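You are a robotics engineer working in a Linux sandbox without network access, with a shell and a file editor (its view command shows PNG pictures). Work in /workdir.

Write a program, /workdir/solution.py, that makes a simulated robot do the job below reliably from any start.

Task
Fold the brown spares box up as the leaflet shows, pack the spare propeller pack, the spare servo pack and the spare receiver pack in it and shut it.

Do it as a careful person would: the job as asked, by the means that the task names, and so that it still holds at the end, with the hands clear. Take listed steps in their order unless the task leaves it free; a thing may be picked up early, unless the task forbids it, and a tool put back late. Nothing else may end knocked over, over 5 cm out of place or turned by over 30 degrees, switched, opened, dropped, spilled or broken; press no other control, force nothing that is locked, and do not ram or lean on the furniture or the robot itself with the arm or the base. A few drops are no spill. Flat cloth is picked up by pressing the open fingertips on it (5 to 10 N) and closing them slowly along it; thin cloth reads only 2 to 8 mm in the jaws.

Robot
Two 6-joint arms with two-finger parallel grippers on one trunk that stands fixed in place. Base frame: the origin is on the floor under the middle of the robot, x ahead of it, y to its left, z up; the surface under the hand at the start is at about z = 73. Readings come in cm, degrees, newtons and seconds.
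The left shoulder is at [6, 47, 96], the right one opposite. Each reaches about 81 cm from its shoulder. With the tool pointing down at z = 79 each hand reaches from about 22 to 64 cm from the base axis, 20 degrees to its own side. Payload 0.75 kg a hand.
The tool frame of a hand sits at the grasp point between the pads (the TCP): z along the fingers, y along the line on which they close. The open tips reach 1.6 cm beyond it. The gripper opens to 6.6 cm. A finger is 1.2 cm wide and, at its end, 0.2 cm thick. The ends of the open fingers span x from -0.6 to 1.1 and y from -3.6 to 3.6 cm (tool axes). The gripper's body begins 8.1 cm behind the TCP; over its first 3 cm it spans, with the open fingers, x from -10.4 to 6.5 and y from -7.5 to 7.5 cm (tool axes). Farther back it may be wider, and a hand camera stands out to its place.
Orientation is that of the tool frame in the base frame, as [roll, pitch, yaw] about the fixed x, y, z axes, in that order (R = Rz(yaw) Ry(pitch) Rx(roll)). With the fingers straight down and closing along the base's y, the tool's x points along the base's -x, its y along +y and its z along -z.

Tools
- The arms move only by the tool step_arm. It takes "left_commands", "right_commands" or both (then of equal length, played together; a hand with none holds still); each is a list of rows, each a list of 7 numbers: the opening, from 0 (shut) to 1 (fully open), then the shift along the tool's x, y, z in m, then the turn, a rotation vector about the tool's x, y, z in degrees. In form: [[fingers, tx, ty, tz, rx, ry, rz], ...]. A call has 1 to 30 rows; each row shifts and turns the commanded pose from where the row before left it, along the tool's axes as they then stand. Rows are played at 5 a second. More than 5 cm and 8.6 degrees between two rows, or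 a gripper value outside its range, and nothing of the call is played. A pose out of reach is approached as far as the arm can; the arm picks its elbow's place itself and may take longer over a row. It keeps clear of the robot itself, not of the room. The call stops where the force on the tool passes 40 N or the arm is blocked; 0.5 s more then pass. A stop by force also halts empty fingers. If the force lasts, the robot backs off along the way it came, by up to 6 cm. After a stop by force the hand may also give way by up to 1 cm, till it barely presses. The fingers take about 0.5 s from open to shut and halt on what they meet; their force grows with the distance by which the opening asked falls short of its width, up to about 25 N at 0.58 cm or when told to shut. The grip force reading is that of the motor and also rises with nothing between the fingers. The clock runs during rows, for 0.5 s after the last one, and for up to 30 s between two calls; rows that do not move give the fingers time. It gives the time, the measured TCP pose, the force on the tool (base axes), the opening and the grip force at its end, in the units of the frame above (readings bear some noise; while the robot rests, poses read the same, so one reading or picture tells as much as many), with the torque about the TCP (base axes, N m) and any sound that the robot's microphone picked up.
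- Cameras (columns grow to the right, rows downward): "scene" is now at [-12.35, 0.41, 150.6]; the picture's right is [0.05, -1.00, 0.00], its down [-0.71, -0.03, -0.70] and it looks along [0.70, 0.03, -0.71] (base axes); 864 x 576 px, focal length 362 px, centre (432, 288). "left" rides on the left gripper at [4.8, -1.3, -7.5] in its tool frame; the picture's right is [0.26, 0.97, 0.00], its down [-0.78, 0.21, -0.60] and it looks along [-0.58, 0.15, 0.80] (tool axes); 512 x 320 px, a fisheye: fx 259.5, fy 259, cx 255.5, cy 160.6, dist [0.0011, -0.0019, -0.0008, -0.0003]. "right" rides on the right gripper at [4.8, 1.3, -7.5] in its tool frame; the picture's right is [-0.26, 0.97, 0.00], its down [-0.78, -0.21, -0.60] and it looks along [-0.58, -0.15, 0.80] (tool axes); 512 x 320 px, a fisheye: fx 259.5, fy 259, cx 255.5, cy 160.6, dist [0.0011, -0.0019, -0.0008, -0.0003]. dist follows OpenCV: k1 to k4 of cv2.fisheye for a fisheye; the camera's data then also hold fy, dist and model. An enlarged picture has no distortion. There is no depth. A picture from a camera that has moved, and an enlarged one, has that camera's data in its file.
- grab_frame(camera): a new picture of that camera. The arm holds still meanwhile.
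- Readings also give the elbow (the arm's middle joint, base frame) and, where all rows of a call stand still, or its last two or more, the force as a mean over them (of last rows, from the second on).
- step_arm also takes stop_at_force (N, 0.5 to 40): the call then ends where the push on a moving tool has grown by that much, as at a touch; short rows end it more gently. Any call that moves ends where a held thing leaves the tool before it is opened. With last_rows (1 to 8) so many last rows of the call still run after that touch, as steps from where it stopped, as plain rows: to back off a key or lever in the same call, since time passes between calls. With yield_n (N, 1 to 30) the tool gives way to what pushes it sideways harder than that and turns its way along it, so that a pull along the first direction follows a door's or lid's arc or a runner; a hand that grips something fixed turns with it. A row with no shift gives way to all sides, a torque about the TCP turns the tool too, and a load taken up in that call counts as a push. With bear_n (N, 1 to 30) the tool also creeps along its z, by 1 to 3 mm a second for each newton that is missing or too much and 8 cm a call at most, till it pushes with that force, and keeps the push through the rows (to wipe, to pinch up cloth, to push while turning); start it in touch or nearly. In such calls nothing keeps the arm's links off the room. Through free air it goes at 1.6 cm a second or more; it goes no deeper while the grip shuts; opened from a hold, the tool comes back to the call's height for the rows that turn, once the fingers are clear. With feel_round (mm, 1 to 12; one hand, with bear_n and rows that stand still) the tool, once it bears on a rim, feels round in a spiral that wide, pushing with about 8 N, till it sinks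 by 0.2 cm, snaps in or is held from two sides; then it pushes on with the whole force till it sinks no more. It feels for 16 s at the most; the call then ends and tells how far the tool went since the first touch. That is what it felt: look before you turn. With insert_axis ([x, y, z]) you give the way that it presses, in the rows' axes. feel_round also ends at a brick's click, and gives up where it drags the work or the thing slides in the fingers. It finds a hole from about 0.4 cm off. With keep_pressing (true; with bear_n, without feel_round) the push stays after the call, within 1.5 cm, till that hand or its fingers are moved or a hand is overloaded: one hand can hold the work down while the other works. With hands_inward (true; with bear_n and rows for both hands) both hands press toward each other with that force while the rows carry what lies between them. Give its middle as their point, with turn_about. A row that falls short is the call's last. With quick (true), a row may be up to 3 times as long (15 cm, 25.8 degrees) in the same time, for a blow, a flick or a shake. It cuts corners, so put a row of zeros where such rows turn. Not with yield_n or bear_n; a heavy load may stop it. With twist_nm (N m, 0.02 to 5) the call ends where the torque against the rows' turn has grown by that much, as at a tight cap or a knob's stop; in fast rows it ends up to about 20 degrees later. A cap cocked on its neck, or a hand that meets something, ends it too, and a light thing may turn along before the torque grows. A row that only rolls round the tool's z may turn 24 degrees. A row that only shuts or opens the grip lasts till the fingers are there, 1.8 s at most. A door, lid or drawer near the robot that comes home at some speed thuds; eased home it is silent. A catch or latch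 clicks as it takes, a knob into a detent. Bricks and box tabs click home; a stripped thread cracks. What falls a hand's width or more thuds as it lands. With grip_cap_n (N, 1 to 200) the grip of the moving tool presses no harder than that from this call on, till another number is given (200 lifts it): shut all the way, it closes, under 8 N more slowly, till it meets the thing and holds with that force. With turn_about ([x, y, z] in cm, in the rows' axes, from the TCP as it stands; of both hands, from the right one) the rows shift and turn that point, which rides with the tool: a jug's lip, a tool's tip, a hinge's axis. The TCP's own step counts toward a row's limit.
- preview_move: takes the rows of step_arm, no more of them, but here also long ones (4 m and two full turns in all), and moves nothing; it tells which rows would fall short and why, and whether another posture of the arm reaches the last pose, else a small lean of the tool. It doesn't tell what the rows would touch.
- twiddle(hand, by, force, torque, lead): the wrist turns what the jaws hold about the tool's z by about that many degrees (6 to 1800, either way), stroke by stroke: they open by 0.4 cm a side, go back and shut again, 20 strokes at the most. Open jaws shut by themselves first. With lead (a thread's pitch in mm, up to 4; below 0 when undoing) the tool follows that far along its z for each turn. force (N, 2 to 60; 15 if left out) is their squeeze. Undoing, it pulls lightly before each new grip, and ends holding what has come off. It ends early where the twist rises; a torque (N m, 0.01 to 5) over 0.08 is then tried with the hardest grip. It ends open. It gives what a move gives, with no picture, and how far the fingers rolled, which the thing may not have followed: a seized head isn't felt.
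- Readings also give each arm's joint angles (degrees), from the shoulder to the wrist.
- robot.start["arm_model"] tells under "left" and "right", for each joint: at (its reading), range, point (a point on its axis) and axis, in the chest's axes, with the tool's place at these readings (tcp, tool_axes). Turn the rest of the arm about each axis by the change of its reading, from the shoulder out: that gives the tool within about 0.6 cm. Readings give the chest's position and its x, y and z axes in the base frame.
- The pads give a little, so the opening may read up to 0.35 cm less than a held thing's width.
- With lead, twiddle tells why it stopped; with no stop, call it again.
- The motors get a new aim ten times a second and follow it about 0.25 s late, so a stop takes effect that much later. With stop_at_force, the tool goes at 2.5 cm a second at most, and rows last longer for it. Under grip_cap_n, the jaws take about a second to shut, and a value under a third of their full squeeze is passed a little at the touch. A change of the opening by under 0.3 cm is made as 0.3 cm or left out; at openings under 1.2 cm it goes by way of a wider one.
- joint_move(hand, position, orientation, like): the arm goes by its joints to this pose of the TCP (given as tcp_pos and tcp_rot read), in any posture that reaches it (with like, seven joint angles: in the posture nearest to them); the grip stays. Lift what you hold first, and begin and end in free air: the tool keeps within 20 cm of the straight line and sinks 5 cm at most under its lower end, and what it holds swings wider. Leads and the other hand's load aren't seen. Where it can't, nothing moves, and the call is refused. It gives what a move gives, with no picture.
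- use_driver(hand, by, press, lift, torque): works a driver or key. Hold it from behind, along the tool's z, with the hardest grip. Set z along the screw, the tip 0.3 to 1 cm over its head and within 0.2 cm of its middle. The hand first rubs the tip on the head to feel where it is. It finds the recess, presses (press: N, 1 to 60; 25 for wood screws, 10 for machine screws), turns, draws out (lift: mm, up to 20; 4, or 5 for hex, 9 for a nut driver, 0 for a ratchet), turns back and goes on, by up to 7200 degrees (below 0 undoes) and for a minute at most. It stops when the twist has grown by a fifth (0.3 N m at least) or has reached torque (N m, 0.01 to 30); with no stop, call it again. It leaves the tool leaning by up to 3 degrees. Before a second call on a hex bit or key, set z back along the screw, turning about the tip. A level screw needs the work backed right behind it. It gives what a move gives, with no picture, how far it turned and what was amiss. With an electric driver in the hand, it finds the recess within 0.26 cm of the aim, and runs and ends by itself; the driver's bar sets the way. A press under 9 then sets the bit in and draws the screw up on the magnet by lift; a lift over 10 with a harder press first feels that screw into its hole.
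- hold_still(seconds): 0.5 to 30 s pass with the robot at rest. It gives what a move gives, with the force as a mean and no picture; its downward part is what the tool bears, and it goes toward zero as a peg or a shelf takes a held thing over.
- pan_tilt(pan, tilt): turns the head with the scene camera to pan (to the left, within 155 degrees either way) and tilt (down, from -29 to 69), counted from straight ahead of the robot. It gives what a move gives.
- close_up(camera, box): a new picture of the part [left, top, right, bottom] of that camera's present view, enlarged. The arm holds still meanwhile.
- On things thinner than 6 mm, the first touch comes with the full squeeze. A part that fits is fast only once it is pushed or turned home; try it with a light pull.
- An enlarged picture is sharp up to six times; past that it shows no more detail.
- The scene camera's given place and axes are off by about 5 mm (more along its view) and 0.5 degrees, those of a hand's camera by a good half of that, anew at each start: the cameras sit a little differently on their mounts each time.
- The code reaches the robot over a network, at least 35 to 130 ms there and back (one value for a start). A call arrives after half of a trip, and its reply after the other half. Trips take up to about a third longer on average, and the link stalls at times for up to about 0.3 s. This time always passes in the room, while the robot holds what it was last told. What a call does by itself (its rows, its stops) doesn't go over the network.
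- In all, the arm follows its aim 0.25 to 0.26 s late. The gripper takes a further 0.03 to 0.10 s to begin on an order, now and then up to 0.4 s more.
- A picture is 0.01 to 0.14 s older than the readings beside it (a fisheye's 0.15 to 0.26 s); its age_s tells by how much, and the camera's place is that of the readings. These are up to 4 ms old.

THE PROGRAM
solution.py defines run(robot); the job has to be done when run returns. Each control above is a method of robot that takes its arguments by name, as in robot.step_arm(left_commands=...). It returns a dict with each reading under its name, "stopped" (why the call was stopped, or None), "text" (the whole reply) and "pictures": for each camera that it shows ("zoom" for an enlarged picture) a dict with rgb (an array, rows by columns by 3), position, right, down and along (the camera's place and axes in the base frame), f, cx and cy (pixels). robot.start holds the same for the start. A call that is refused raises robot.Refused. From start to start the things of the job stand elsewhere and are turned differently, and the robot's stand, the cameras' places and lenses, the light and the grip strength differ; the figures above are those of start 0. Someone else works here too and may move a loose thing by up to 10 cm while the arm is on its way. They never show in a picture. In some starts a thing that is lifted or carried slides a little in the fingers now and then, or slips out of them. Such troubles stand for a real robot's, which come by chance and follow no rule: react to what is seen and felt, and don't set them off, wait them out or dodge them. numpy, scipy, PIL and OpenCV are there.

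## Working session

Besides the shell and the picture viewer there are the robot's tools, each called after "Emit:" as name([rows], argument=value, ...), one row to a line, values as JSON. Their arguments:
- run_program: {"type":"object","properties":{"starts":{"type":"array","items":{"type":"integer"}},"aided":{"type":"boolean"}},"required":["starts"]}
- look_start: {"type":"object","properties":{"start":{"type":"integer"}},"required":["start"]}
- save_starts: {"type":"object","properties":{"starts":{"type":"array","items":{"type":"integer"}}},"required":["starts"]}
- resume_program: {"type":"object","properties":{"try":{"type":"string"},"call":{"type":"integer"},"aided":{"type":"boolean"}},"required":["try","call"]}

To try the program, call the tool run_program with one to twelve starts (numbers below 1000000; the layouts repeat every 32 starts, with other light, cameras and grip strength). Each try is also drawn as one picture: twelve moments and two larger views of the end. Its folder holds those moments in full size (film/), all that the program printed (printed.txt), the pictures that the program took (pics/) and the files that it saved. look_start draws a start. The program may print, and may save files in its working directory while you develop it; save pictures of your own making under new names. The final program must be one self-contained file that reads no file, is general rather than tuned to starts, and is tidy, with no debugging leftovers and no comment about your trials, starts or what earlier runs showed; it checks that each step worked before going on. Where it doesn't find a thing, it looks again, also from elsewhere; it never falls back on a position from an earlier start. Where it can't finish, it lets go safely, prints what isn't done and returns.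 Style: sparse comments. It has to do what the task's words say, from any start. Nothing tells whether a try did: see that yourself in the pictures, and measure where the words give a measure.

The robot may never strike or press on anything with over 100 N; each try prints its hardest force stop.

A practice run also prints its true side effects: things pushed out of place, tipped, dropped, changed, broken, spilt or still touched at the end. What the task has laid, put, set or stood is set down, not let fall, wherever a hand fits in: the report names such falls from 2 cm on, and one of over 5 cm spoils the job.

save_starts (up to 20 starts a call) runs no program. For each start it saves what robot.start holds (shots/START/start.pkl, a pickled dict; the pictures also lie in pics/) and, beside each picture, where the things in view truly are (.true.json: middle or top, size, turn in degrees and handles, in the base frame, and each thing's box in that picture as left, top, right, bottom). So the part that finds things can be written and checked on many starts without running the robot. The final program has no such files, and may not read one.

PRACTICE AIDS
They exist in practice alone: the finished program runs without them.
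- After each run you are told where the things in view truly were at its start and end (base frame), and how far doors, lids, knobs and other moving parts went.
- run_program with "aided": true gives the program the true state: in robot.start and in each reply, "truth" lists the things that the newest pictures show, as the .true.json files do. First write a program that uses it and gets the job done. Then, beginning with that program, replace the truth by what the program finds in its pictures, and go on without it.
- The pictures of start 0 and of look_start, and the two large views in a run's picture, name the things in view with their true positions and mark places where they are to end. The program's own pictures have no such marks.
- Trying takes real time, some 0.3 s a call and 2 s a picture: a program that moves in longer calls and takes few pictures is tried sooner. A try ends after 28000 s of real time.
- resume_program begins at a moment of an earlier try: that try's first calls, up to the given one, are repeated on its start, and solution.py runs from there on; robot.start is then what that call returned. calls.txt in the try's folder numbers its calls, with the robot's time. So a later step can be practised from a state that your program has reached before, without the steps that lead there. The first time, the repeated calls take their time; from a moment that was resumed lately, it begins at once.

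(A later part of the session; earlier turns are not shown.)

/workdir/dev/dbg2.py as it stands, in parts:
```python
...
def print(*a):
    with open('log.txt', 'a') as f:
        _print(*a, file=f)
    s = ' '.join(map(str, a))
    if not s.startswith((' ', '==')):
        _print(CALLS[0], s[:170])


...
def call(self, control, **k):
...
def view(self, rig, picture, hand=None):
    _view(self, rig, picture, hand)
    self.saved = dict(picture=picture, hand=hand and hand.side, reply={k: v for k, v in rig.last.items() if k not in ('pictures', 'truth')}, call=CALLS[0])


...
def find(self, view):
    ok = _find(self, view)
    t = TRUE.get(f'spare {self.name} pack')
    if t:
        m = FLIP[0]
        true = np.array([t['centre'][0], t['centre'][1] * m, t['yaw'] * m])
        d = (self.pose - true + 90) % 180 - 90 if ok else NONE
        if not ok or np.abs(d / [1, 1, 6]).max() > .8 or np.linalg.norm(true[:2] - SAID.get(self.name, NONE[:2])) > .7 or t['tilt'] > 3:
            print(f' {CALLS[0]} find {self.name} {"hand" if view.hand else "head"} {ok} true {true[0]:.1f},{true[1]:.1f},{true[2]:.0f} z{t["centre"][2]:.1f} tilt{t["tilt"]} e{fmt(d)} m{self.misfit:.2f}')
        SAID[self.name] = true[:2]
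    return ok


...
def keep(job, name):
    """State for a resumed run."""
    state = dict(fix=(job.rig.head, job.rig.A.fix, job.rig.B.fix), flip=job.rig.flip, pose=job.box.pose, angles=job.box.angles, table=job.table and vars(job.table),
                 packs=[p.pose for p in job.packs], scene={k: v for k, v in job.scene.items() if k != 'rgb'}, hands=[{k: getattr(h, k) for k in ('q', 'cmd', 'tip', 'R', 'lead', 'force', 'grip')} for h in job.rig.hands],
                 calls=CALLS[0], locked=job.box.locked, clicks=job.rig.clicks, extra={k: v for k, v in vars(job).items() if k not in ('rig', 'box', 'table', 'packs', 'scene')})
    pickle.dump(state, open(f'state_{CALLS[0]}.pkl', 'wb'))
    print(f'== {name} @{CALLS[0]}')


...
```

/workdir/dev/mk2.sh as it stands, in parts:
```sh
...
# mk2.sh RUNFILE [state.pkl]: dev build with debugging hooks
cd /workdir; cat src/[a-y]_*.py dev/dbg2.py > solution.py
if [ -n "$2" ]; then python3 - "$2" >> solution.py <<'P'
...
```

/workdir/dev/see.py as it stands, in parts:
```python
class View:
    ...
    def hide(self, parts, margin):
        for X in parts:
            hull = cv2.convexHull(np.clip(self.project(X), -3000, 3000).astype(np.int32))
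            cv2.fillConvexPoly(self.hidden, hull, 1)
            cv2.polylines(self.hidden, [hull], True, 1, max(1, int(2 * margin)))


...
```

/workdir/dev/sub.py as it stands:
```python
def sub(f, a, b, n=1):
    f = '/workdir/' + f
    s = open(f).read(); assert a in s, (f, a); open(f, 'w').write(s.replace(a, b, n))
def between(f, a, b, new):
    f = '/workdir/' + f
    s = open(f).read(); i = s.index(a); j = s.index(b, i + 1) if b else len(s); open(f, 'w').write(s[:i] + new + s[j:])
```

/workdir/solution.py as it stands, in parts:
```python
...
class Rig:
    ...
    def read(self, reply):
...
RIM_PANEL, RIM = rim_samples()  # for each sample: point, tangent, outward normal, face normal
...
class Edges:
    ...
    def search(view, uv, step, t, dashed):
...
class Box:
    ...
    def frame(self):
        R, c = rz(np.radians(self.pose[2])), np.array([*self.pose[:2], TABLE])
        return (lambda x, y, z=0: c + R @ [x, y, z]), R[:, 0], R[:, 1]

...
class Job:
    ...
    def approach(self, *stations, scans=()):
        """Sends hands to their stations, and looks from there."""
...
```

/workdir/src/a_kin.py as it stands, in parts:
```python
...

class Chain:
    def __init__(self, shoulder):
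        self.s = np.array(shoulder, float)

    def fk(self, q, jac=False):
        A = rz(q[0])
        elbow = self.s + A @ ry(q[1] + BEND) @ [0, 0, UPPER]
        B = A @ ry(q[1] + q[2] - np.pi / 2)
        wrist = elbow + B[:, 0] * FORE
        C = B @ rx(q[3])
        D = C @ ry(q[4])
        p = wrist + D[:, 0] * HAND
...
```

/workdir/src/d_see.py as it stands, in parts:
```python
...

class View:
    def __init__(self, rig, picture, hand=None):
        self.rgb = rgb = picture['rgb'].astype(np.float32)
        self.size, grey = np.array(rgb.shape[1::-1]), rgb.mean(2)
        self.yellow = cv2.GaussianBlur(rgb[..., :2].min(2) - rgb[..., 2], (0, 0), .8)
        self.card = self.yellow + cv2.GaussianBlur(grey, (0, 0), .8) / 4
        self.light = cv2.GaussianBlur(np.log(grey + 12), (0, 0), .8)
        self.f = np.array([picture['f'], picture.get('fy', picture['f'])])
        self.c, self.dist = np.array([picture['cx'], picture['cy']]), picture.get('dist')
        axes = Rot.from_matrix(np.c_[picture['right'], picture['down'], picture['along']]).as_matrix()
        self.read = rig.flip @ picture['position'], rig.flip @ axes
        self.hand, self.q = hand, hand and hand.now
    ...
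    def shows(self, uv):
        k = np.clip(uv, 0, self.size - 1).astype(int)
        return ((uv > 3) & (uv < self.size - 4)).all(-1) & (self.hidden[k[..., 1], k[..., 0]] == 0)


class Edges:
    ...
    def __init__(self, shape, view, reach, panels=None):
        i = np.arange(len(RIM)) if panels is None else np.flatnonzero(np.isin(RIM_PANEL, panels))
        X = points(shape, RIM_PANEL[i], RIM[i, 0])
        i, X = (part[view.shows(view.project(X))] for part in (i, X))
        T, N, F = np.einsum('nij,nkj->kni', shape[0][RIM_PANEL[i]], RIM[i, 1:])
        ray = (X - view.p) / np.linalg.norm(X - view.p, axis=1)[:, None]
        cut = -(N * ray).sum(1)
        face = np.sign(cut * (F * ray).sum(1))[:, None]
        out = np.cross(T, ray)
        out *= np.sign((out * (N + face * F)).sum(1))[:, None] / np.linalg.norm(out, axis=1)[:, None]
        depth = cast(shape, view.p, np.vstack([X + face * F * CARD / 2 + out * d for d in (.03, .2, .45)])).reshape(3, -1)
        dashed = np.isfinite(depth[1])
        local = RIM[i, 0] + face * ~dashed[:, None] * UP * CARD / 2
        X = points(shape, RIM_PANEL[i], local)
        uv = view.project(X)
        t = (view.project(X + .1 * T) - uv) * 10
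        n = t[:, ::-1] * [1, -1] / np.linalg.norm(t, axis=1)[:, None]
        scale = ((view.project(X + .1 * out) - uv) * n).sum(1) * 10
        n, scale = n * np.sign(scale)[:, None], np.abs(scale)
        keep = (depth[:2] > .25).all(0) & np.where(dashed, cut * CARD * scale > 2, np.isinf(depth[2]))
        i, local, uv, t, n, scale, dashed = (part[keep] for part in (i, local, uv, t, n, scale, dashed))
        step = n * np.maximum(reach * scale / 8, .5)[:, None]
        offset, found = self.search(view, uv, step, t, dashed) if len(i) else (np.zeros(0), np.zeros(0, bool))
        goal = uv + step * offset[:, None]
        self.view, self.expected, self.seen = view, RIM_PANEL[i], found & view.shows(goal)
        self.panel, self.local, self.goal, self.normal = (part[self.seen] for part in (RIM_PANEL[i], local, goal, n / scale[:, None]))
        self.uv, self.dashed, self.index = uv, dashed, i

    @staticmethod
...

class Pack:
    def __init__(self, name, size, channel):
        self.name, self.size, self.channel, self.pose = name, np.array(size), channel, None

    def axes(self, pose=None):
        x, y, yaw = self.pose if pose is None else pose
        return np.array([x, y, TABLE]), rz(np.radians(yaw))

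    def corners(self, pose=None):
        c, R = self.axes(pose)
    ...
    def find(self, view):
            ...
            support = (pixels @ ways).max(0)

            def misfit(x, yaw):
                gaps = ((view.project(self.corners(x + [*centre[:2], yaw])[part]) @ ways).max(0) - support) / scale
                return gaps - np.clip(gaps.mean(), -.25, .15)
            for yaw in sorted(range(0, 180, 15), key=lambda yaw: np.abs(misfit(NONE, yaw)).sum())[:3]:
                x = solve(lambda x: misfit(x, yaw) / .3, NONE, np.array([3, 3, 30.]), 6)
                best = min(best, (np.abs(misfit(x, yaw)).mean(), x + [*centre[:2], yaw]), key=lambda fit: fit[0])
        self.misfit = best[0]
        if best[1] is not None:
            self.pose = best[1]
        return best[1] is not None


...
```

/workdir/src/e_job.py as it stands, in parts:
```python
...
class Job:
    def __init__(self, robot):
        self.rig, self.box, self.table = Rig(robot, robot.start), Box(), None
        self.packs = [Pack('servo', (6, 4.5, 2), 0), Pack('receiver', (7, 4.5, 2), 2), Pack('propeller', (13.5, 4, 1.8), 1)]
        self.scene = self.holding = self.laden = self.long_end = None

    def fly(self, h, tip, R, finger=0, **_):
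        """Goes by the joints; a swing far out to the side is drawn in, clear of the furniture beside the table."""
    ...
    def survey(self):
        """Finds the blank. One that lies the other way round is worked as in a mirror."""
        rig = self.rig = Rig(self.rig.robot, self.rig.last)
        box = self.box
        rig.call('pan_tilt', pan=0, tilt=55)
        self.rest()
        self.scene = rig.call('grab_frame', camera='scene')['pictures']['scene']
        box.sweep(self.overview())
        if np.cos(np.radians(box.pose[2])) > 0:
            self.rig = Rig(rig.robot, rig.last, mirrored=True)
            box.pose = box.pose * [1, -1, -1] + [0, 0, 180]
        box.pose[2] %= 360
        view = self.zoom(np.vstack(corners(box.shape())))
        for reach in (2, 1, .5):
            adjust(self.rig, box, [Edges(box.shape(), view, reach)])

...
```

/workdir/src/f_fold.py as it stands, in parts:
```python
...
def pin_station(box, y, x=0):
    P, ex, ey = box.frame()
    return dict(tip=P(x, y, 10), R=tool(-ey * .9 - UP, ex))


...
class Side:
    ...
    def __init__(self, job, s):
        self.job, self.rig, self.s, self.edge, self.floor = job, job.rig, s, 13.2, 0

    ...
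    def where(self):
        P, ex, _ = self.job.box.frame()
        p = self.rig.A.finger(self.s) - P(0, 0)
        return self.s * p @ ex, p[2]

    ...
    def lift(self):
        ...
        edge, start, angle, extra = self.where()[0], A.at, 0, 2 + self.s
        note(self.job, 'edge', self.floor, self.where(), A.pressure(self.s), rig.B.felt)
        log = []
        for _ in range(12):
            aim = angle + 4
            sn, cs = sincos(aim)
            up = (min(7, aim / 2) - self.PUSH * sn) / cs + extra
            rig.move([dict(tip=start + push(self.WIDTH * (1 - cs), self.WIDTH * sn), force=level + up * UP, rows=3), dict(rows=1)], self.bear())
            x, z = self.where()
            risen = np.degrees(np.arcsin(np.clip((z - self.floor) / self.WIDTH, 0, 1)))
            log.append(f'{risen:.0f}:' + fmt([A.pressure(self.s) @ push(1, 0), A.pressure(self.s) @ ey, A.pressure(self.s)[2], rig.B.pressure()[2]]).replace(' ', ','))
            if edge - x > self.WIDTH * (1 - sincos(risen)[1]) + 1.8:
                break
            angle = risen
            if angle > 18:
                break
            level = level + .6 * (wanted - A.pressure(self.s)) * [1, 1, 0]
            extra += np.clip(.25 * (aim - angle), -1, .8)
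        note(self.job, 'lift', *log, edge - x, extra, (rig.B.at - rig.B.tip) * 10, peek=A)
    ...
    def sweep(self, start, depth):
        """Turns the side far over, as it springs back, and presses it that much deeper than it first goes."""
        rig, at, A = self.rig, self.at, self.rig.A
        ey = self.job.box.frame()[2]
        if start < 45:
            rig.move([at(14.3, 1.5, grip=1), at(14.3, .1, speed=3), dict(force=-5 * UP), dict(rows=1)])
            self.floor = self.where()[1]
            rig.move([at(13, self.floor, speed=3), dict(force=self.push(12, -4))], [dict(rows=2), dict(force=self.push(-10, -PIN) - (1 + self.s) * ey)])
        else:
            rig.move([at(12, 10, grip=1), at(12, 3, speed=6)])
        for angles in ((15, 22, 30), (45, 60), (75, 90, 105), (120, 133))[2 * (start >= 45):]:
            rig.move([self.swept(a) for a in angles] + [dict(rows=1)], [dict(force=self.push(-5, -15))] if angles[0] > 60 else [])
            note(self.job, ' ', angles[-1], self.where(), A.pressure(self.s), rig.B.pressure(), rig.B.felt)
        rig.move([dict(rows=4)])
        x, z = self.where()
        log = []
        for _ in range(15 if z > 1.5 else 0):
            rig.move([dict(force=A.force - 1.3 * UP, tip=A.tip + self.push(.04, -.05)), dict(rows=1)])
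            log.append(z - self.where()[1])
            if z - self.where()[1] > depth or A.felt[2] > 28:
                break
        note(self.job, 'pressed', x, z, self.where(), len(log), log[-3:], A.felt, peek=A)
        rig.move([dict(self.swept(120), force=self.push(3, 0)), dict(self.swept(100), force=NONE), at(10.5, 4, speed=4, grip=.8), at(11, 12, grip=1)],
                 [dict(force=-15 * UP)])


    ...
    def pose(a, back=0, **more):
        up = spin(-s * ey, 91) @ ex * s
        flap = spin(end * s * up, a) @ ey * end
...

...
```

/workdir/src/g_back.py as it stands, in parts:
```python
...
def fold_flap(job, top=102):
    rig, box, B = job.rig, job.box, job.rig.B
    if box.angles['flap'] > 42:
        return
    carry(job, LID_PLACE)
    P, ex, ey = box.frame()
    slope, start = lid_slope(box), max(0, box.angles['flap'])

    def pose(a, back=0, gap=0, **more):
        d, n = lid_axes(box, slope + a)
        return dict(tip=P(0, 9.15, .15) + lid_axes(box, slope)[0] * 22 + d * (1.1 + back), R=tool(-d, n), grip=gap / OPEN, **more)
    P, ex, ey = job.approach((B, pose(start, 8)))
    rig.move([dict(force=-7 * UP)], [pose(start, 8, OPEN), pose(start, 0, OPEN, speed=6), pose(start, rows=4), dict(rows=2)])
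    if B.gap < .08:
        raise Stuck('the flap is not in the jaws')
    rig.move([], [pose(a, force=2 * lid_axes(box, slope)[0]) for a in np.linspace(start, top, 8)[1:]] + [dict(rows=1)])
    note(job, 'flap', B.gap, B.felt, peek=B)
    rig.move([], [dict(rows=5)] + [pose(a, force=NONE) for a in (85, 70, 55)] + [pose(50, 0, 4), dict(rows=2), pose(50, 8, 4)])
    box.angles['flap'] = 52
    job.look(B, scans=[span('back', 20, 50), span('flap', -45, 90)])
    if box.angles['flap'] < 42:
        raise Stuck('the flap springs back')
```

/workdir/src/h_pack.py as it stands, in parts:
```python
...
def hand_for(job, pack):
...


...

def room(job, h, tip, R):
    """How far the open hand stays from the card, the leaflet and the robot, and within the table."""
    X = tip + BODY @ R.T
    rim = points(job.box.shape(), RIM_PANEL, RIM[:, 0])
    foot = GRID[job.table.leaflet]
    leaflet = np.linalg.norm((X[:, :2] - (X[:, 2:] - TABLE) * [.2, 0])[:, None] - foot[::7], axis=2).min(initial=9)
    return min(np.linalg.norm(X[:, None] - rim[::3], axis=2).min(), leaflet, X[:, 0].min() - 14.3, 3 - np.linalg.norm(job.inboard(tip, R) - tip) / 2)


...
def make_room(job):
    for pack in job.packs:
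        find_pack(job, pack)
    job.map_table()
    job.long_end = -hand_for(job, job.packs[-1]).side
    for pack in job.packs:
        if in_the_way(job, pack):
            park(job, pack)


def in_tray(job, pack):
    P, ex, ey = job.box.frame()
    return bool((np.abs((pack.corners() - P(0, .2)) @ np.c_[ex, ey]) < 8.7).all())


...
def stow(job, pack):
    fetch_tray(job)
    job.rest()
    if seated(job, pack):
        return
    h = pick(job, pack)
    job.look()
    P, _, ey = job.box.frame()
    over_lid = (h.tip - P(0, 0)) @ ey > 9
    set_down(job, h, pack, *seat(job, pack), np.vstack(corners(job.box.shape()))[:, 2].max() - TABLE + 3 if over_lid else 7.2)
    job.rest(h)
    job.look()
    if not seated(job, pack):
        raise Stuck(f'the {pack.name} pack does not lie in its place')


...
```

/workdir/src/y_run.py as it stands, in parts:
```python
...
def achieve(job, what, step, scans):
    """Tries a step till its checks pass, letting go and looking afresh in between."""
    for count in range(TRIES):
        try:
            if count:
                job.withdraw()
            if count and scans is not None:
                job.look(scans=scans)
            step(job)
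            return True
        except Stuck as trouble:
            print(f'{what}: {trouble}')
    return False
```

```bash
cd /workdir && python3 - <<'P'
exec(open('/workdir/dev/sub.py').read())
sub('src/d_see.py', "self.view, self.expected, self.seen = view, RIM_PANEL[i], found & view.shows(goal)", "self.view, self.seen = view, found & view.shows(goal)")
sub('src/d_see.py', "        self.uv, self.dashed, self.index = uv, dashed, i\n", "")
sub('src/d_see.py', "        self.misfit = best[0]\n", "")
sub('dev/dbg2.py', " m{self.misfit:.2f}", "")
sub('src/e_job.py', "[Pack('servo', (6, 4.5, 2), 0), Pack('receiver', (7, 4.5, 2), 2), Pack('propeller', (13.5, 4, 1.8), 1)]",
    "[Pack('propeller', (13.5, 4, 1.8), GREEN), Pack('servo', (6, 4.5, 2), RED), Pack('receiver', (7, 4.5, 2), BLUE)]")
sub('src/d_see.py', "class Pack:\n", "RED, GREEN, BLUE = range(3)\n\n\nclass Pack:\n")
sub('src/h_pack.py', "hand_for(job, job.packs[-1])", "hand_for(job, job.packs[0])")
sub('src/e_job.py', "        self.scene = self.holding = self.laden = self.long_end = None\n",
    "        self.scene = self.holding = self.laden = self.long_end = None\n        self.pans = itertools.cycle((0, 10, -10))\n")
sub('src/e_job.py', "rig.call('pan_tilt', pan=0, tilt=55)", "rig.call('pan_tilt', pan=next(self.pans), tilt=55)")
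sub('src/y_run.py', "        except Stuck as trouble:", "        except (Stuck, ValueError) as trouble:")
sub('dev/dbg2.py', "if k not in ('rig', 'box', 'table', 'packs', 'scene')", "if k not in ('rig', 'box', 'table', 'packs', 'scene', 'pans')")
s=open('src/a_kin.py').read()
s='''"""Folds a roll-end tuck-top box from its flat blank, packs three packs in it and shuts it.

A jointed model of the blank is fitted to the pictures before and after each fold. Units: cm, degrees, newtons; joints in radians."""
'''+s
s=s.replace("class Chain:\n", 'class Chain:\n    """Kinematics of one arm."""\n\n')
open('src/a_kin.py','w').write(s)
sub('src/d_see.py', "class View:\n", 'class View:\n    """A picture, its camera, and the parts of it that the arms hide."""\n\n')
P
cat > dev/final.py <<'P'
import ast, glob, re, builtins
src = ''.join(open(f).read() for f in sorted(glob.glob('/workdir/src/*.py')))
src = ''.join(l for l in src.splitlines(True) if not re.match(r'\s*(note\(|log = |log\.append\()', l))
open('/workdir/solution.py', 'w').write(src)
tree = ast.parse(src)
loads = [n.id for n in ast.walk(tree) if isinstance(n, ast.Name) and isinstance(n.ctx, ast.Load)]
attrs = {n.attr for n in ast.walk(tree) if isinstance(n, ast.Attribute) and isinstance(n.ctx, ast.Load)}
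stores = {n.id for n in ast.walk(tree) if isinstance(n, ast.Name) and isinstance(n.ctx, ast.Store)} | {n.name for n in ast.walk(tree) if isinstance(n, (ast.FunctionDef, ast.ClassDef, ast.ExceptHandler))} | {n.arg for n in ast.walk(tree) if isinstance(n, ast.arg)}
print('undefined', set(loads) - stores - set(dir(builtins)))
print('unused attrs', {n.attr for n in ast.walk(tree) if isinstance(n, ast.Attribute) and isinstance(n.ctx, ast.Store)} - attrs)
for n in ast.walk(tree):
    if isinstance(n, (ast.FunctionDef, ast.ClassDef)) and n.name not in loads and n.name not in attrs and not n.name.startswith('__'):
        print('unused def', n.name)
    if isinstance(n, ast.FunctionDef):
        used = {m.id for m in ast.walk(n) if isinstance(m, ast.Name) and isinstance(m.ctx, ast.Load)}
        un = ({m.id for m in ast.walk(n) if isinstance(m, ast.Name) and isinstance(m.ctx, ast.Store)} | {a.arg for a in n.args.args}) - used - {'_', 'self'}
        if un: print('unused in', n.name, un)
print('unused globals', {m.id for n in tree.body if isinstance(n, ast.Assign) for m in ast.walk(n) if isinstance(m, ast.Name) and isinstance(m.ctx, ast.Store)} - set(loads))
print(len(src.splitlines()), 'lines')
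P
python3 dev/final.py; grep -n "truth\|open(\|fmt" solution.py
```

```text
undefined {'Rot', 'cv2', 'np', 'functools', 're', 'contextlib', 'itertools'}
unused attrs {'edge'}
unused in lift_front {'ex'}
unused in raise_front {'ex'}
unused in roll_front {'ex'}
unused in fold_wing {'ey'}
unused in fold_flap {'ex', 'ey'}
unused in room {'h'}
unused def run
unused in sweep {'x'}
unused globals set()
1682 lines
```

```bash
cd /workdir && python3 - <<'P'
exec(open('/workdir/dev/sub.py').read())
import re
def infunc(f, name, pairs):
    s=open(f).read(); a=s.index('def '+name+'('); m=re.search(r'\n\n\n|\Z', s[a:]); b=a+m.start()
    body=s[a:b]
    for x,y in pairs:
        assert x in body,(name,x); body=body.replace(x,y)
    open(f,'w').write(s[:a]+body+s[b:])
for n in ('lift_front','raise_front','roll_front'): infunc('src/f_fold.py', n, [('P, ex, ey =','P, _, ey =')])
infunc('src/g_back.py','fold_wing',[('P, ex, ey =','P, ex, _ =')])
infunc('src/g_back.py','fold_flap',[('P, ex, ey = box.frame()','P = box.frame()[0]'),('P, ex, ey = job.approach((B, pose(start, 8)))','P = job.approach((B, pose(start, 8)))[0]')])
sub('src/f_fold.py',"self.job, self.rig, self.s, self.edge, self.floor = job, job.rig, s, 13.2, 0","self.job, self.rig, self.s, self.floor = job, job.rig, s, 0")
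sub('src/f_fold.py',"        x, z = self.where()\n        log = []\n","        z = self.where()[1]\n        log = []\n")
sub('src/f_fold.py',"'pressed', x, z,","'pressed', z,")
s=open('src/h_pack.py').read(); s=s.replace('room(job, h, ','room(job, '); open('src/h_pack.py','w').write(s)
P
python3 dev/final.py; python3 -m py_compile solution.py
```

```text
undefined {'np', 'contextlib', 're', 'cv2', 'itertools', 'functools', 'Rot'}
unused attrs set()
unused def run
unused globals set()
1682 lines
```

Emit:
run_program(starts=[94,95,65,76,92,90,85,78])

```text
start 94: the program ran to its end; ended at 846 s after 450 calls; force stops 0; side effects: none; picture: runs/092_start94/film.png
truly, at the start (base frame, cm): brown spares box middle [36.1, 6.6, 73.1], turned -176.0 degrees; spare propeller pack middle [41.3, -38.1, 73.9], turned -43.0 degrees; brown spares box inside top [36.1, 6.4, 73.3], turned -176.0 degrees; spare servo pack middle [38.2, 32.7, 74.0], turned -127.0 degrees; spare receiver pack middle [56.3, 31.8, 74.0], turned -105.0 degrees; brown spares box back wall middle [36.9, -4.9, 73.1], turned to -0.0 degrees (shut 90.0, open 0.0); brown spares box lid middle [37.7, -15.9, 73.1], turned to 0.0 degrees (shut 90.0, open 0.0); brown spares box right back ear middle [26.0, -5.6, 73.1], turned to 0.0 degrees (shut 90.0, open 0.0); brown spares box right lid wing middle [27.7, -16.9, 73.1], turned to 0.0 degrees (shut 90.0, open 0.0); brown spares box left back ear middle [47.9, -4.0, 73.1], turned to 0.0 degrees (shut 90.0, open 0.0); brown spares box left lid wing middle [47.7, -15.5, 73.1], turned to 0.0 degrees (shut 90.0, open 0.0); brown spares box right side middle [25.1, 5.8, 73.1], turned to 0.0 degrees (shut 90.0, open 0.0); brown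 spares box lid flap middle [38.5, -26.4, 73.1], turned to 0.0 degrees (shut 90.0, open 0.0); brown spares box left side middle [47.1, 7.4, 73.1], turned to 0.0 degrees (shut 90.0, open 0.0); brown spares box wall top middle [35.1, 20.8, 73.1], turned to -0.0 degrees (shut 90.0, open 0.0); brown spares box inner wall middle [34.9, 23.4, 73.1], turned to 0.0 degrees (shut 90.0, open 0.0)
truly, at the end (base frame, cm): brown spares box middle [37.0, 3.9, 73.1], turned 173.0 degrees; brown spares box inside top [36.9, 3.7, 73.3], turned 173.0 degrees; brown spares box wall top middle [38.0, 12.7, 77.9], turned to 84.1 degrees (shut 90.0, open 0.0); brown spares box front wall middle [38.1, 13.0, 75.5], turned to 89.4 degrees (shut 90.0, open 0.0); brown spares box inner wall middle [38.0, 12.3, 75.6], turned to 95.0 degrees (shut 90.0, open 0.0); brown spares box lid flap middle [37.9, 11.8, 75.5], turned to 85.7 degrees (shut 90.0, open 0.0)
truly, parts that move: brown spares box back wall turns from 90 (shut) to 0 (open) degrees: -0 at the start, -0.2 to 90.6 on the way, 87.4 at the end; brown spares box lid turns from 90 (shut) to 0 (open) degrees: 0 at the start, -7.4 to 94 on the way, 94 at the end; brown spares box right back ear turns from 90 (shut) to 0 (open) degrees: 0 at the start, -37.4 to 159.2 on the way, 89.4 at the end; brown spares box right lid wing turns from 90 (shut) to 0 (open) degrees: 0 at the start, 0 to 154.2 on the way, 92.2 at the end; brown spares box left back ear turns from 90 (shut) to 0 (open) degrees: 0 at the start, -39.3 to 158.3 on the way, 89.4 at the end; brown spares box left lid wing turns from 90 (shut) to 0 (open) degrees: 0 at the start, -0.3 to 155 on the way, 92.6 at the end; brown spares box right side turns from 90 (shut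) to 0 (open) degrees: 0 at the start, 0 to 149.3 on the way, 90.4 at the end; brown spares box lid flap turns from 90 (shut) to 0 (open) degrees: 0 at the start, -62.7 to 108.2 on the way, 85.7 at the end
The box is folded, packed and shut.

start 95: the program ran to its end; ended at 858 s after 448 calls; force stops 0; side effects: none; picture: runs/092_start95/film.png
truly, at the start (base frame, cm): brown spares box middle [40.4, 5.1, 73.1], turned -175.0 degrees; spare propeller pack middle [53.9, -38.2, 73.9], turned 55.0 degrees; brown spares box inside top [40.4, 5.0, 73.3], turned -175.0 degrees; spare servo pack middle [54.7, 29.3, 74.0], turned 151.0 degrees; spare receiver pack middle [64.6, 27.6, 74.0], turned 158.0 degrees; brown spares box wall top middle [39.1, 19.3, 73.1], turned to -0.0 degrees (shut 90.0, open 0.0); brown spares box front wall middle [39.3, 16.6, 73.1], turned to -0.0 degrees (shut 90.0, open 0.0); brown spares box inner wall middle [38.9, 21.9, 73.1], turned to 0.0 degrees (shut 90.0, open 0.0); brown spares box right front ear middle [28.4, 15.9, 73.1], turned to -0.0 degrees (shut 90.0, open 0.0); brown spares box left front ear middle [50.3, 17.8, 73.1], turned to -0.0 degrees (shut 90.0, open 0.0); brown spares box right back ear middle [30.4, -7.3, 73.1], turned to 0.0 degrees (shut 90.0, open 0.0); brown spares box right side middle [29.4, 4.2, 73.1], turned to 0.0 degrees (shut 90.0, open 0.0); brown spares box back wall middle [41.4, -6.3, 73.1], turned to -0.0 degrees (shut 90.0, open 0.0); brown spares box right lid wing middle [32.4, -18.5, 73.1], turned to 0.0 degrees (shut 90.0, open 0.0); brown spares box left side middle [51.3, 6.1, 73.1], turned to 0.0 degrees (shut 90.0, open 0.0); brown spares box lid middle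 [42.3, -17.3, 73.1], turned to 0.0 degrees (shut 90.0, open 0.0)
truly, at the end (base frame, cm): brown spares box middle [37.1, 4.1, 73.1], turned 174.0 degrees; brown spares box inside top [37.1, 3.9, 73.3], turned 174.0 degrees; brown spares box right front ear middle [32.4, 13.5, 75.5], turned to 89.6 degrees (shut 90.0, open 0.0); brown spares box wall top middle [38.1, 12.9, 77.9], turned to 85.9 degrees (shut 90.0, open 0.0); brown spares box front wall middle [38.1, 13.2, 75.5], turned to 89.4 degrees (shut 90.0, open 0.0); brown spares box inner wall middle [38.1, 12.5, 75.6], turned to 93.2 degrees (shut 90.0, open 0.0); brown spares box lid flap middle [38.0, 12.1, 75.4], turned to 85.3 degrees (shut 90.0, open 0.0)
truly, parts that move: brown spares box wall top turns from 90 (shut) to 0 (open) degrees: -0 at the start, -0 to 89.1 on the way, 85.9 at the end; brown spares box front wall turns from 90 (shut) to 0 (open) degrees: -0 at the start, -0 to 90.6 on the way, 89.4 at the end; brown spares box inner wall turns from 90 (shut) to 0 (open) degrees: 0 at the start, -0.7 to 110.7 on the way, 93.2 at the end; brown spares box right front ear turns from 90 (shut) to 0 (open) degrees: -0 at the start, -36.1 to 160.5 on the way, 89.6 at the end; brown spares box left front ear turns from 90 (shut) to 0 (open) degrees: -0 at the start, -36.4 to 159.3 on the way, 89.6 at the end; brown spares box right back ear turns from 90 (shut) to 0 (open) degrees: 0 at the start, -36 to 159.6 on the way, 90.1 at the end; brown spares box right side turns from 90 (shut) to 0 (open) degrees: 0 at the start, 0 to 149 on the way, 90.4 at the end; brown spares box back wall turns from 90 (shut) to 0 (open) degrees: -0 at the start, -0.2 to 90.6 on the way, 87.5 at the end
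The box is folded, packed and shut.

start 65: the program ran to its end; ended at 898 s after 470 calls; force stops 0; side effects: none; picture: runs/092_start65/film.png
truly, at the start (base frame, cm): brown spares box middle [43.8, 7.8, 73.1], turned -174.0 degrees; spare propeller pack middle [42.7, -34.8, 73.9], turned -165.0 degrees; brown spares box inside top [43.8, 7.6, 73.3], turned -174.0 degrees; spare servo pack middle [37.0, 32.9, 74.0], turned 39.0 degrees; spare receiver pack middle [47.3, 41.4, 74.0], turned 45.0 degrees; brown spares box inner wall middle [42.1, 24.6, 73.1], turned to 0.0 degrees (shut 90.0, open 0.0); brown spares box wall top middle [42.4, 22.0, 73.1], turned to -0.0 degrees (shut 90.0, open 0.0); brown spares box front wall middle [42.6, 19.3, 73.1], turned to -0.0 degrees (shut 90.0, open 0.0); brown spares box right back ear middle [34.0, -4.7, 73.1], turned to 0.0 degrees (shut 90.0, open 0.0); brown spares box right front ear middle [31.7, 18.4, 73.1], turned to -0.0 degrees (shut 90.0, open 0.0); brown spares box right lid wing middle [36.1, -15.9, 73.1], turned to 0.0 degrees (shut 90.0, open 0.0); brown spares box left front ear middle [53.6, 20.6, 73.1], turned to -0.0 degrees (shut 90.0, open 0.0); brown spares box right side middle [32.8, 6.7, 73.1], turned to 0.0 degrees (shut 90.0, open 0.0); brown spares box back wall middle [44.9, -3.7, 73.1], turned to -0.0 degrees (shut 90.0, open 0.0); brown spares box lid middle [46.0, -14.6, 73.1], turned to 0.0 degrees (shut 90.0, open 0.0); brown spares box lid flap middle [47.1, -25.1, 73.1], turned to 0.0 degrees (shut 90.0, open 0.0)
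truly, at the end (base frame, cm): brown spares box middle [37.3, 3.6, 73.1], turned 173.0 degrees; brown spares box inside top [37.3, 3.5, 73.3], turned 173.0 degrees; brown spares box right front ear middle [32.7, 13.1, 75.5], turned to 89.6 degrees (shut 90.0, open 0.0); brown spares box wall top middle [38.4, 12.4, 77.9], turned to 86.3 degrees (shut 90.0, open 0.0); brown spares box front wall middle [38.4, 12.7, 75.5], turned to 89.4 degrees (shut 90.0, open 0.0); brown spares box inner wall middle [38.3, 12.0, 75.6], turned to 92.8 degrees (shut 90.0, open 0.0); brown spares box lid flap middle [38.3, 11.6, 75.3], turned to 85.1 degrees (shut 90.0, open 0.0)
truly, parts that move: brown spares box inner wall turns from 90 (shut) to 0 (open) degrees: 0 at the start, -0.1 to 108.9 on the way, 92.8 at the end; brown spares box wall top turns from 90 (shut) to 0 (open) degrees: -0 at the start, -0 to 90.6 on the way, 86.3 at the end; brown spares box front wall turns from 90 (shut) to 0 (open) degrees: -0 at the start, -0 to 90.6 on the way, 89.4 at the end; brown spares box right back ear turns from 90 (shut) to 0 (open) degrees: 0 at the start, -62.4 to 160.1 on the way, 90.2 at the end; brown spares box right front ear turns from 90 (shut) to 0 (open) degrees: -0 at the start, -62.5 to 159.6 on the way, 89.6 at the end; brown spares box right lid wing turns from 90 (shut) to 0 (open) degrees: 0 at the start, -0.2 to 154.8 on the way, 92.7 at the end; brown spares box left front ear turns from 90 (shut) to 0 (open) degrees: -0 at the start, -33 to 160.2 on the way, 89.6 at the end; brown spares box right side turns from 90 (shut) to 0 (open) degrees: 0 at the start, 0 to 156.2 on the way, 90.3 at the end
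The box is folded, packed and shut.

start 76: the program ran to its end; ended at 953 s after 489 calls; force stops 1, the hardest at 40 N; side effects: none; picture: runs/092_start76/film.png
truly, at the start (base frame, cm): brown spares box middle [39.9, 4.0, 73.1], turned -171.0 degrees; spare propeller pack middle [29.8, -36.2, 73.9], turned -48.0 degrees; brown spares box inside top [39.9, 3.8, 73.3], turned -171.0 degrees; spare servo pack middle [31.8, 29.0, 74.0], turned -126.0 degrees; spare receiver pack middle [32.4, 38.7, 74.0], turned 62.0 degrees; brown spares box inner wall middle [37.2, 20.6, 73.1], turned to 0.0 degrees (shut 90.0, open 0.0); brown spares box wall top middle [37.6, 18.0, 73.1], turned to -0.0 degrees (shut 90.0, open 0.0); brown spares box right back ear middle [30.8, -9.1, 73.1], turned to 0.0 degrees (shut 90.0, open 0.0); brown spares box front wall middle [38.0, 15.3, 73.1], turned to -0.0 degrees (shut 90.0, open 0.0); brown spares box back wall middle [41.7, -7.4, 73.1], turned to -0.0 degrees (shut 90.0, open 0.0); brown spares box right side middle [29.0, 2.2, 73.1], turned to 0.0 degrees (shut 90.0, open 0.0); brown spares box right front ear middle [27.1, 13.8, 73.1], turned to -0.0 degrees (shut 90.0, open 0.0); brown spares box right lid wing middle [33.6, -20.2, 73.1], turned to 0.0 degrees (shut 90.0, open 0.0); brown spares box left front ear middle [48.8, 17.3, 73.1], turned to -0.0 degrees (shut 90.0, open 0.0); brown spares box lid middle [43.5, -18.3, 73.1], turned to 0.0 degrees (shut 90.0, open 0.0); brown spares box left back ear middle [52.6, -5.6, 73.1], turned to 0.0 degrees (shut 90.0, open 0.0)
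truly, at the end (base frame, cm): brown spares box middle [37.7, 3.7, 73.1], turned 173.0 degrees; brown spares box inside top [37.7, 3.5, 73.3], turned 173.0 degrees; brown spares box right front ear middle [33.0, 13.2, 75.5], turned to 89.6 degrees (shut 90.0, open 0.0); brown spares box wall top middle [38.7, 12.5, 77.9], turned to 85.1 degrees (shut 90.0, open 0.0); brown spares box front wall middle [38.8, 12.8, 75.5], turned to 89.4 degrees (shut 90.0, open 0.0); brown spares box inner wall middle [38.7, 12.1, 75.6], turned to 94.0 degrees (shut 90.0, open 0.0); brown spares box lid flap middle [38.6, 11.7, 75.4], turned to 85.3 degrees (shut 90.0, open 0.0)
truly, parts that move: brown spares box inner wall turns from 90 (shut) to 0 (open) degrees: 0 at the start, 0 to 109 on the way, 94 at the end; brown spares box wall top turns from 90 (shut) to 0 (open) degrees: -0 at the start, -0 to 90.3 on the way, 85.1 at the end; brown spares box right back ear turns from 90 (shut) to 0 (open) degrees: 0 at the start, -45.1 to 159.3 on the way, 89.4 at the end; brown spares box front wall turns from 90 (shut) to 0 (open) degrees: -0 at the start, -0.1 to 90.6 on the way, 89.4 at the end; brown spares box back wall turns from 90 (shut) to 0 (open) degrees: -0 at the start, -0.7 to 90.6 on the way, 87.5 at the end; brown spares box right side turns from 90 (shut) to 0 (open) degrees: 0 at the start, 0 to 151.5 on the way, 90 at the end; brown spares box right front ear turns from 90 (shut) to 0 (open) degrees: -0 at the start, -45.2 to 159.7 on the way, 89.6 at the end; brown spares box right lid wing turns from 90 (shut) to 0 (open) degrees: 0 at the start, -0.2 to 155.5 on the way, 93 at the end
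fold up the right side: stopped in row 2 (right hand): the force on the tool passed its limit at 40 N (the readings are from after the stop); the commanded pose is now the measured one
The box is folded, packed and shut.

start 92: the program ran to its end; ended at 907 s after 479 calls; force stops 0; side effects: none; picture: runs/092_start92/film.png
truly, at the start (base frame, cm): brown spares box middle [43.6, -8.5, 73.1], turned 4.0 degrees; spare propeller pack middle [41.6, -42.0, 73.9], turned 112.0 degrees; brown spares box inside top [43.5, -8.3, 73.3], turned 4.0 degrees; spare servo pack middle [43.3, 33.5, 74.0], turned -15.0 degrees; spare receiver pack middle [29.6, 31.4, 74.0], turned 177.0 degrees; brown spares box left lid wing middle [31.8, 13.6, 73.1], turned to 0.0 degrees (shut 90.0, open 0.0); brown spares box lid middle [41.8, 14.0, 73.1], turned to 0.0 degrees (shut 90.0, open 0.0); brown spares box left back ear middle [31.7, 2.1, 73.1], turned to 0.0 degrees (shut 90.0, open 0.0); brown spares box back wall middle [42.7, 3.0, 73.1], turned to -0.0 degrees (shut 90.0, open 0.0); brown spares box lid flap middle [41.0, 24.5, 73.1], turned to 0.0 degrees (shut 90.0, open 0.0); brown spares box left side middle [32.6, -9.3, 73.1], turned to 0.0 degrees (shut 90.0, open 0.0); brown spares box left front ear middle [33.5, -21.0, 73.1], turned to -0.0 degrees (shut 90.0, open 0.0); brown spares box right lid wing middle [51.8, 15.1, 73.1], turned to 0.0 degrees (shut 90.0, open 0.0); brown spares box front wall middle [44.4, -20.0, 73.1], turned to -0.0 degrees (shut 90.0, open 0.0); brown spares box wall top middle [44.6, -22.6, 73.1], turned to -0.0 degrees (shut 90.0, open 0.0); brown spares box right back ear middle [53.6, 3.8, 73.1],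 turned to 0.0 degrees (shut 90.0, open 0.0)
truly, at the end (base frame, cm): brown spares box middle [36.8, -4.3, 73.1], turned 7.0 degrees; spare propeller pack middle [36.9, -8.2, 74.2], turned -173.0 degrees; brown spares box inside top [36.8, -4.2, 73.3], turned 7.0 degrees; spare receiver pack middle [32.8, -0.9, 74.3], turned 98.0 degrees; brown spares box wall top middle [38.0, -13.1, 77.9], turned to 84.4 degrees (shut 90.0, open 0.0); brown spares box front wall middle [38.0, -13.4, 75.5], turned to 89.4 degrees (shut 90.0, open 0.0); brown spares box inner wall middle [37.9, -12.7, 75.6], turned to 94.7 degrees (shut 90.0, open 0.0); brown spares box lid flap middle [37.9, -12.3, 75.4], turned to 85.4 degrees (shut 90.0, open 0.0); brown spares box left side middle [28.3, -5.4, 75.5], turned to 90.3 degrees (shut 90.0, open 0.0)
truly, parts that move: brown spares box left lid wing turns from 90 (shut) to 0 (open) degrees: 0 at the start, -0.5 to 153.4 on the way, 91.7 at the end; brown spares box lid turns from 90 (shut) to 0 (open) degrees: 0 at the start, -7.2 to 94.3 on the way, 94.3 at the end; brown spares box left back ear turns from 90 (shut) to 0 (open) degrees: 0 at the start, -35.8 to 160 on the way, 89.4 at the end; brown spares box back wall turns from 90 (shut) to 0 (open) degrees: -0 at the start, -0.4 to 90.6 on the way, 87.4 at the end; brown spares box lid flap turns from 90 (shut) to 0 (open) degrees: 0 at the start, -63 to 106.7 on the way, 85.4 at the end; brown spares box left side turns from 90 (shut) to 0 (open) degrees: 0 at the start, 0 to 148.9 on the way, 90.3 at the end; brown spares box left front ear turns from 90 (shut) to 0 (open) degrees: -0 at the start, -35.9 to 159.6 on the way, 89.6 at the end; brown spares box right lid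 wing turns from 90 (shut) to 0 (open) degrees: 0 at the start, 0 to 155.4 on the way, 92.8 at the end
The box is folded, packed and shut.

start 90: the program ran to its end; ended at 886 s after 463 calls; force stops 1, the hardest at 42 N; side effects: none; picture: runs/092_start90/film.png
truly, at the start (base frame, cm): brown spares box middle [44.3, 6.5, 73.1], turned -178.0 degrees; spare propeller pack middle [32.7, -38.9, 73.9], turned 3.0 degrees; brown spares box inside top [44.3, 6.3, 73.3], turned -178.0 degrees; spare servo pack middle [26.6, 7.2, 74.0], turned -95.0 degrees; spare receiver pack middle [43.2, 34.4, 74.0], turned 86.0 degrees; brown spares box right front ear middle [32.8, 17.7, 73.1], turned to -0.0 degrees (shut 90.0, open 0.0); brown spares box front wall middle [43.8, 18.0, 73.1], turned to -0.0 degrees (shut 90.0, open 0.0); brown spares box wall top middle [43.7, 20.7, 73.1], turned to -0.0 degrees (shut 90.0, open 0.0); brown spares box right lid wing middle [35.2, -16.8, 73.1], turned to 0.0 degrees (shut 90.0, open 0.0); brown spares box inner wall middle [43.5, 23.3, 73.1], turned to 0.0 degrees (shut 90.0, open 0.0); brown spares box lid middle [45.2, -16.0, 73.1], turned to 0.0 degrees (shut 90.0, open 0.0); brown spares box right side middle [33.3, 6.0, 73.1], turned to 0.0 degrees (shut 90.0, open 0.0); brown spares box right back ear middle [33.8, -5.5, 73.1], turned to 0.0 degrees (shut 90.0, open 0.0); brown spares box lid flap middle [45.7, -26.6, 73.1], turned to 0.0 degrees (shut 90.0, open 0.0); brown spares box back wall middle [44.8, -5.0, 73.1], turned to -0.0 degrees (shut 90.0, open 0.0); brown spares box left front ear middle [54.8, 18.7, 73.1], turned to -0.0 degrees (shut 90.0, open 0.0)
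truly, at the end (base frame, cm): brown spares box middle [36.4, 4.4, 73.1], turned 174.0 degrees; brown spares box inside top [36.4, 4.3, 73.3], turned 174.0 degrees; brown spares box wall top middle [37.4, 13.2, 77.9], turned to 85.0 degrees (shut 90.0, open 0.0); brown spares box front wall middle [37.5, 13.6, 75.5], turned to 89.4 degrees (shut 90.0, open 0.0); brown spares box inner wall middle [37.4, 12.9, 75.6], turned to 94.1 degrees (shut 90.0, open 0.0); brown spares box lid flap middle [37.3, 12.4, 75.4], turned to 85.4 degrees (shut 90.0, open 0.0)
truly, parts that move: brown spares box right front ear turns from 90 (shut) to 0 (open) degrees: -0 at the start, -37.7 to 159.8 on the way, 89.6 at the end; brown spares box front wall turns from 90 (shut) to 0 (open) degrees: -0 at the start, -0 to 90.6 on the way, 89.4 at the end; brown spares box wall top turns from 90 (shut) to 0 (open) degrees: -0 at the start, -0 to 89.4 on the way, 85 at the end; brown spares box right lid wing turns from 90 (shut) to 0 (open) degrees: 0 at the start, -0.2 to 155.4 on the way, 93 at the end; brown spares box inner wall turns from 90 (shut) to 0 (open) degrees: 0 at the start, 0 to 109.9 on the way, 94.1 at the end; brown spares box lid turns from 90 (shut) to 0 (open) degrees: 0 at the start, -7 to 94.3 on the way, 94.3 at the end; brown spares box right side turns from 90 (shut) to 0 (open) degrees: 0 at the start, 0 to 149.5 on the way, 90.6 at the end; brown spares box right back ear turns from 90 (shut) to 0 (open) degrees: 0 at the start, -37.6 to 160 on the way, 89.6 at the end
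make room for folding: stopped in row 16 (right hand): the force on the tool passed its limit at 42 N (the readings are from after the stop); the commanded pose is now the measured one
The box is folded, packed and shut.

start 85: the program ran to its end; ended at 956 s after 495 calls; force stops 0; side effects: none; picture: runs/092_start85/film.png
truly, at the start (base frame, cm): brown spares box middle [39.3, -5.2, 73.1], turned 171.0 degrees; spare propeller pack middle [45.4, -45.0, 73.9], turned -157.0 degrees; brown spares box inside top [39.3, -5.4, 73.3], turned 171.0 degrees; spare servo pack middle [31.5, 32.0, 74.0], turned 8.0 degrees; spare receiver pack middle [35.4, 22.4, 74.0], turned -11.0 degrees; brown spares box right front ear middle [30.3, 8.1, 73.1], turned to -0.0 degrees (shut 90.0, open 0.0); brown spares box back wall middle [37.5, -16.6, 73.1], turned to -0.0 degrees (shut 90.0, open 0.0); brown spares box inner wall middle [42.0, 11.4, 73.1], turned to 0.0 degrees (shut 90.0, open 0.0); brown spares box wall top middle [41.6, 8.8, 73.1], turned to -0.0 degrees (shut 90.0, open 0.0); brown spares box front wall middle [41.1, 6.2, 73.1], turned to -0.0 degrees (shut 90.0, open 0.0); brown spares box lid middle [35.8, -27.5, 73.1], turned to 0.0 degrees (shut 90.0, open 0.0); brown spares box left back ear middle [48.4, -18.3, 73.1], turned to 0.0 degrees (shut 90.0, open 0.0); brown spares box right back ear middle [26.7, -14.8, 73.1], turned to 0.0 degrees (shut 90.0, open 0.0); brown spares box left lid wing middle [45.7, -29.4, 73.1], turned to 0.0 degrees (shut 90.0, open 0.0); brown spares box right lid wing middle [25.9, -26.2, 73.1], turned to 0.0 degrees (shut 90.0, open 0.0); brown spares box right side middle [28.5, -3.5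, 73.1], turned to 0.0 degrees (shut 90.0, open 0.0)
truly, at the end (base frame, cm): brown spares box middle [37.1, 4.1, 73.1], turned 173.0 degrees; brown spares box inside top [37.1, 3.9, 73.3], turned 173.0 degrees; brown spares box right front ear middle [32.5, 13.6, 75.5], turned to 89.6 degrees (shut 90.0, open 0.0); brown spares box wall top middle [38.2, 12.9, 77.9], turned to 84.1 degrees (shut 90.0, open 0.0); brown spares box front wall middle [38.2, 13.2, 75.5], turned to 89.4 degrees (shut 90.0, open 0.0); brown spares box inner wall middle [38.1, 12.5, 75.6], turned to 95.0 degrees (shut 90.0, open 0.0); brown spares box lid flap middle [38.1, 12.1, 75.4], turned to 85.4 degrees (shut 90.0, open 0.0)
truly, parts that move: brown spares box right front ear turns from 90 (shut) to 0 (open) degrees: -0 at the start, -37.6 to 159.4 on the way, 89.6 at the end; brown spares box back wall turns from 90 (shut) to 0 (open) degrees: -0 at the start, -0.1 to 90.6 on the way, 87.5 at the end; brown spares box inner wall turns from 90 (shut) to 0 (open) degrees: 0 at the start, 0 to 110.5 on the way, 95 at the end; brown spares box wall top turns from 90 (shut) to 0 (open) degrees: -0 at the start, -0 to 89.7 on the way, 84.1 at the end; brown spares box front wall turns from 90 (shut) to 0 (open) degrees: -0 at the start, -0 to 90.6 on the way, 89.4 at the end; brown spares box lid turns from 90 (shut) to 0 (open) degrees: 0 at the start, -6.9 to 94.3 on the way, 94.3 at the end; brown spares box left back ear turns from 90 (shut) to 0 (open) degrees: 0 at the start, -52.8 to 158.6 on the way, 89.8 at the end; brown spares box right back ear turns from 90 (shut) to 0 (open) degrees: 0 at the start, -37.6 to 159.8 on the way, 89.6 at the end
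fold up the right side: the side stays flat
The box is folded, packed and shut.

start 78: the program ran to its end; ended at 976 s after 492 calls; force stops 0; side effects: none; picture: runs/092_start78/film.png
truly, at the start (base frame, cm): brown spares box middle [41.5, 14.7, 73.1], turned -179.0 degrees; spare propeller pack middle [37.7, -25.4, 73.9], turned -24.0 degrees; brown spares box inside top [41.5, 14.5, 73.3], turned -179.0 degrees; spare servo pack middle [43.3, 43.6, 74.0], turned 52.0 degrees; spare receiver pack middle [56.4, 39.0, 74.0], turned -160.0 degrees; brown spares box right back ear middle [30.7, 3.0, 73.1], turned to 0.0 degrees (shut 90.0, open 0.0); brown spares box right lid wing middle [31.9, -8.3, 73.1], turned to 0.0 degrees (shut 90.0, open 0.0); brown spares box right side middle [30.5, 14.5, 73.1], turned to 0.0 degrees (shut 90.0, open 0.0); brown spares box back wall middle [41.7, 3.2, 73.1], turned to -0.0 degrees (shut 90.0, open 0.0); brown spares box lid middle [41.9, -7.8, 73.1], turned to 0.0 degrees (shut 90.0, open 0.0); brown spares box left back ear middle [52.7, 3.4, 73.1], turned to 0.0 degrees (shut 90.0, open 0.0); brown spares box lid flap middle [42.1, -18.4, 73.1], turned to 0.0 degrees (shut 90.0, open 0.0); brown spares box right front ear middle [30.3, 26.2, 73.1], turned to -0.0 degrees (shut 90.0, open 0.0); brown spares box left lid wing middle [51.9, -8.0, 73.1], turned to 0.0 degrees (shut 90.0, open 0.0); brown spares box inner wall middle [41.2, 31.5, 73.1], turned to 0.0 degrees (shut 90.0, open 0.0); brown spares box wall top middle [41.3, 28.9, 73.1], turned to -0.0 degrees (shut 90.0, open 0.0)
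truly, at the end (base frame, cm): brown spares box middle [37.3, 4.1, 73.1], turned 173.0 degrees; brown spares box inside top [37.2, 3.9, 73.3], turned 173.0 degrees; brown spares box wall top middle [38.4, 12.9, 77.9], turned to 87.4 degrees (shut 90.0, open 0.0); brown spares box front wall middle [38.4, 13.2, 75.5], turned to 89.4 degrees (shut 90.0, open 0.0); brown spares box inner wall middle [38.3, 12.5, 75.6], turned to 91.7 degrees (shut 90.0, open 0.0); brown spares box lid flap middle [38.3, 12.0, 75.4], turned to 85.2 degrees (shut 90.0, open 0.0)
truly, parts that move: brown spares box right back ear turns from 90 (shut) to 0 (open) degrees: 0 at the start, -68.9 to 159.6 on the way, 89.4 at the end; brown spares box right lid wing turns from 90 (shut) to 0 (open) degrees: 0 at the start, -0.1 to 152.6 on the way, 91.2 at the end; brown spares box right side turns from 90 (shut) to 0 (open) degrees: 0 at the start, 0 to 158.1 on the way, 90.6 at the end; brown spares box back wall turns from 90 (shut) to 0 (open) degrees: -0 at the start, -0.7 to 90.6 on the way, 87.4 at the end; brown spares box lid turns from 90 (shut) to 0 (open) degrees: 0 at the start, -6.7 to 94.5 on the way, 94.5 at the end; brown spares box left back ear turns from 90 (shut) to 0 (open) degrees: 0 at the start, -46.7 to 158.5 on the way, 89.4 at the end; brown spares box lid flap turns from 90 (shut) to 0 (open) degrees: 0 at the start, -64.1 to 106.3 on the way, 85.2 at the end; brown spares box right front ear turns from 90 (shut) to 0 (open) degrees: -0 at the start, -69 to 159.9 on the way, 89.6 at the end
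The box is folded, packed and shut.
```

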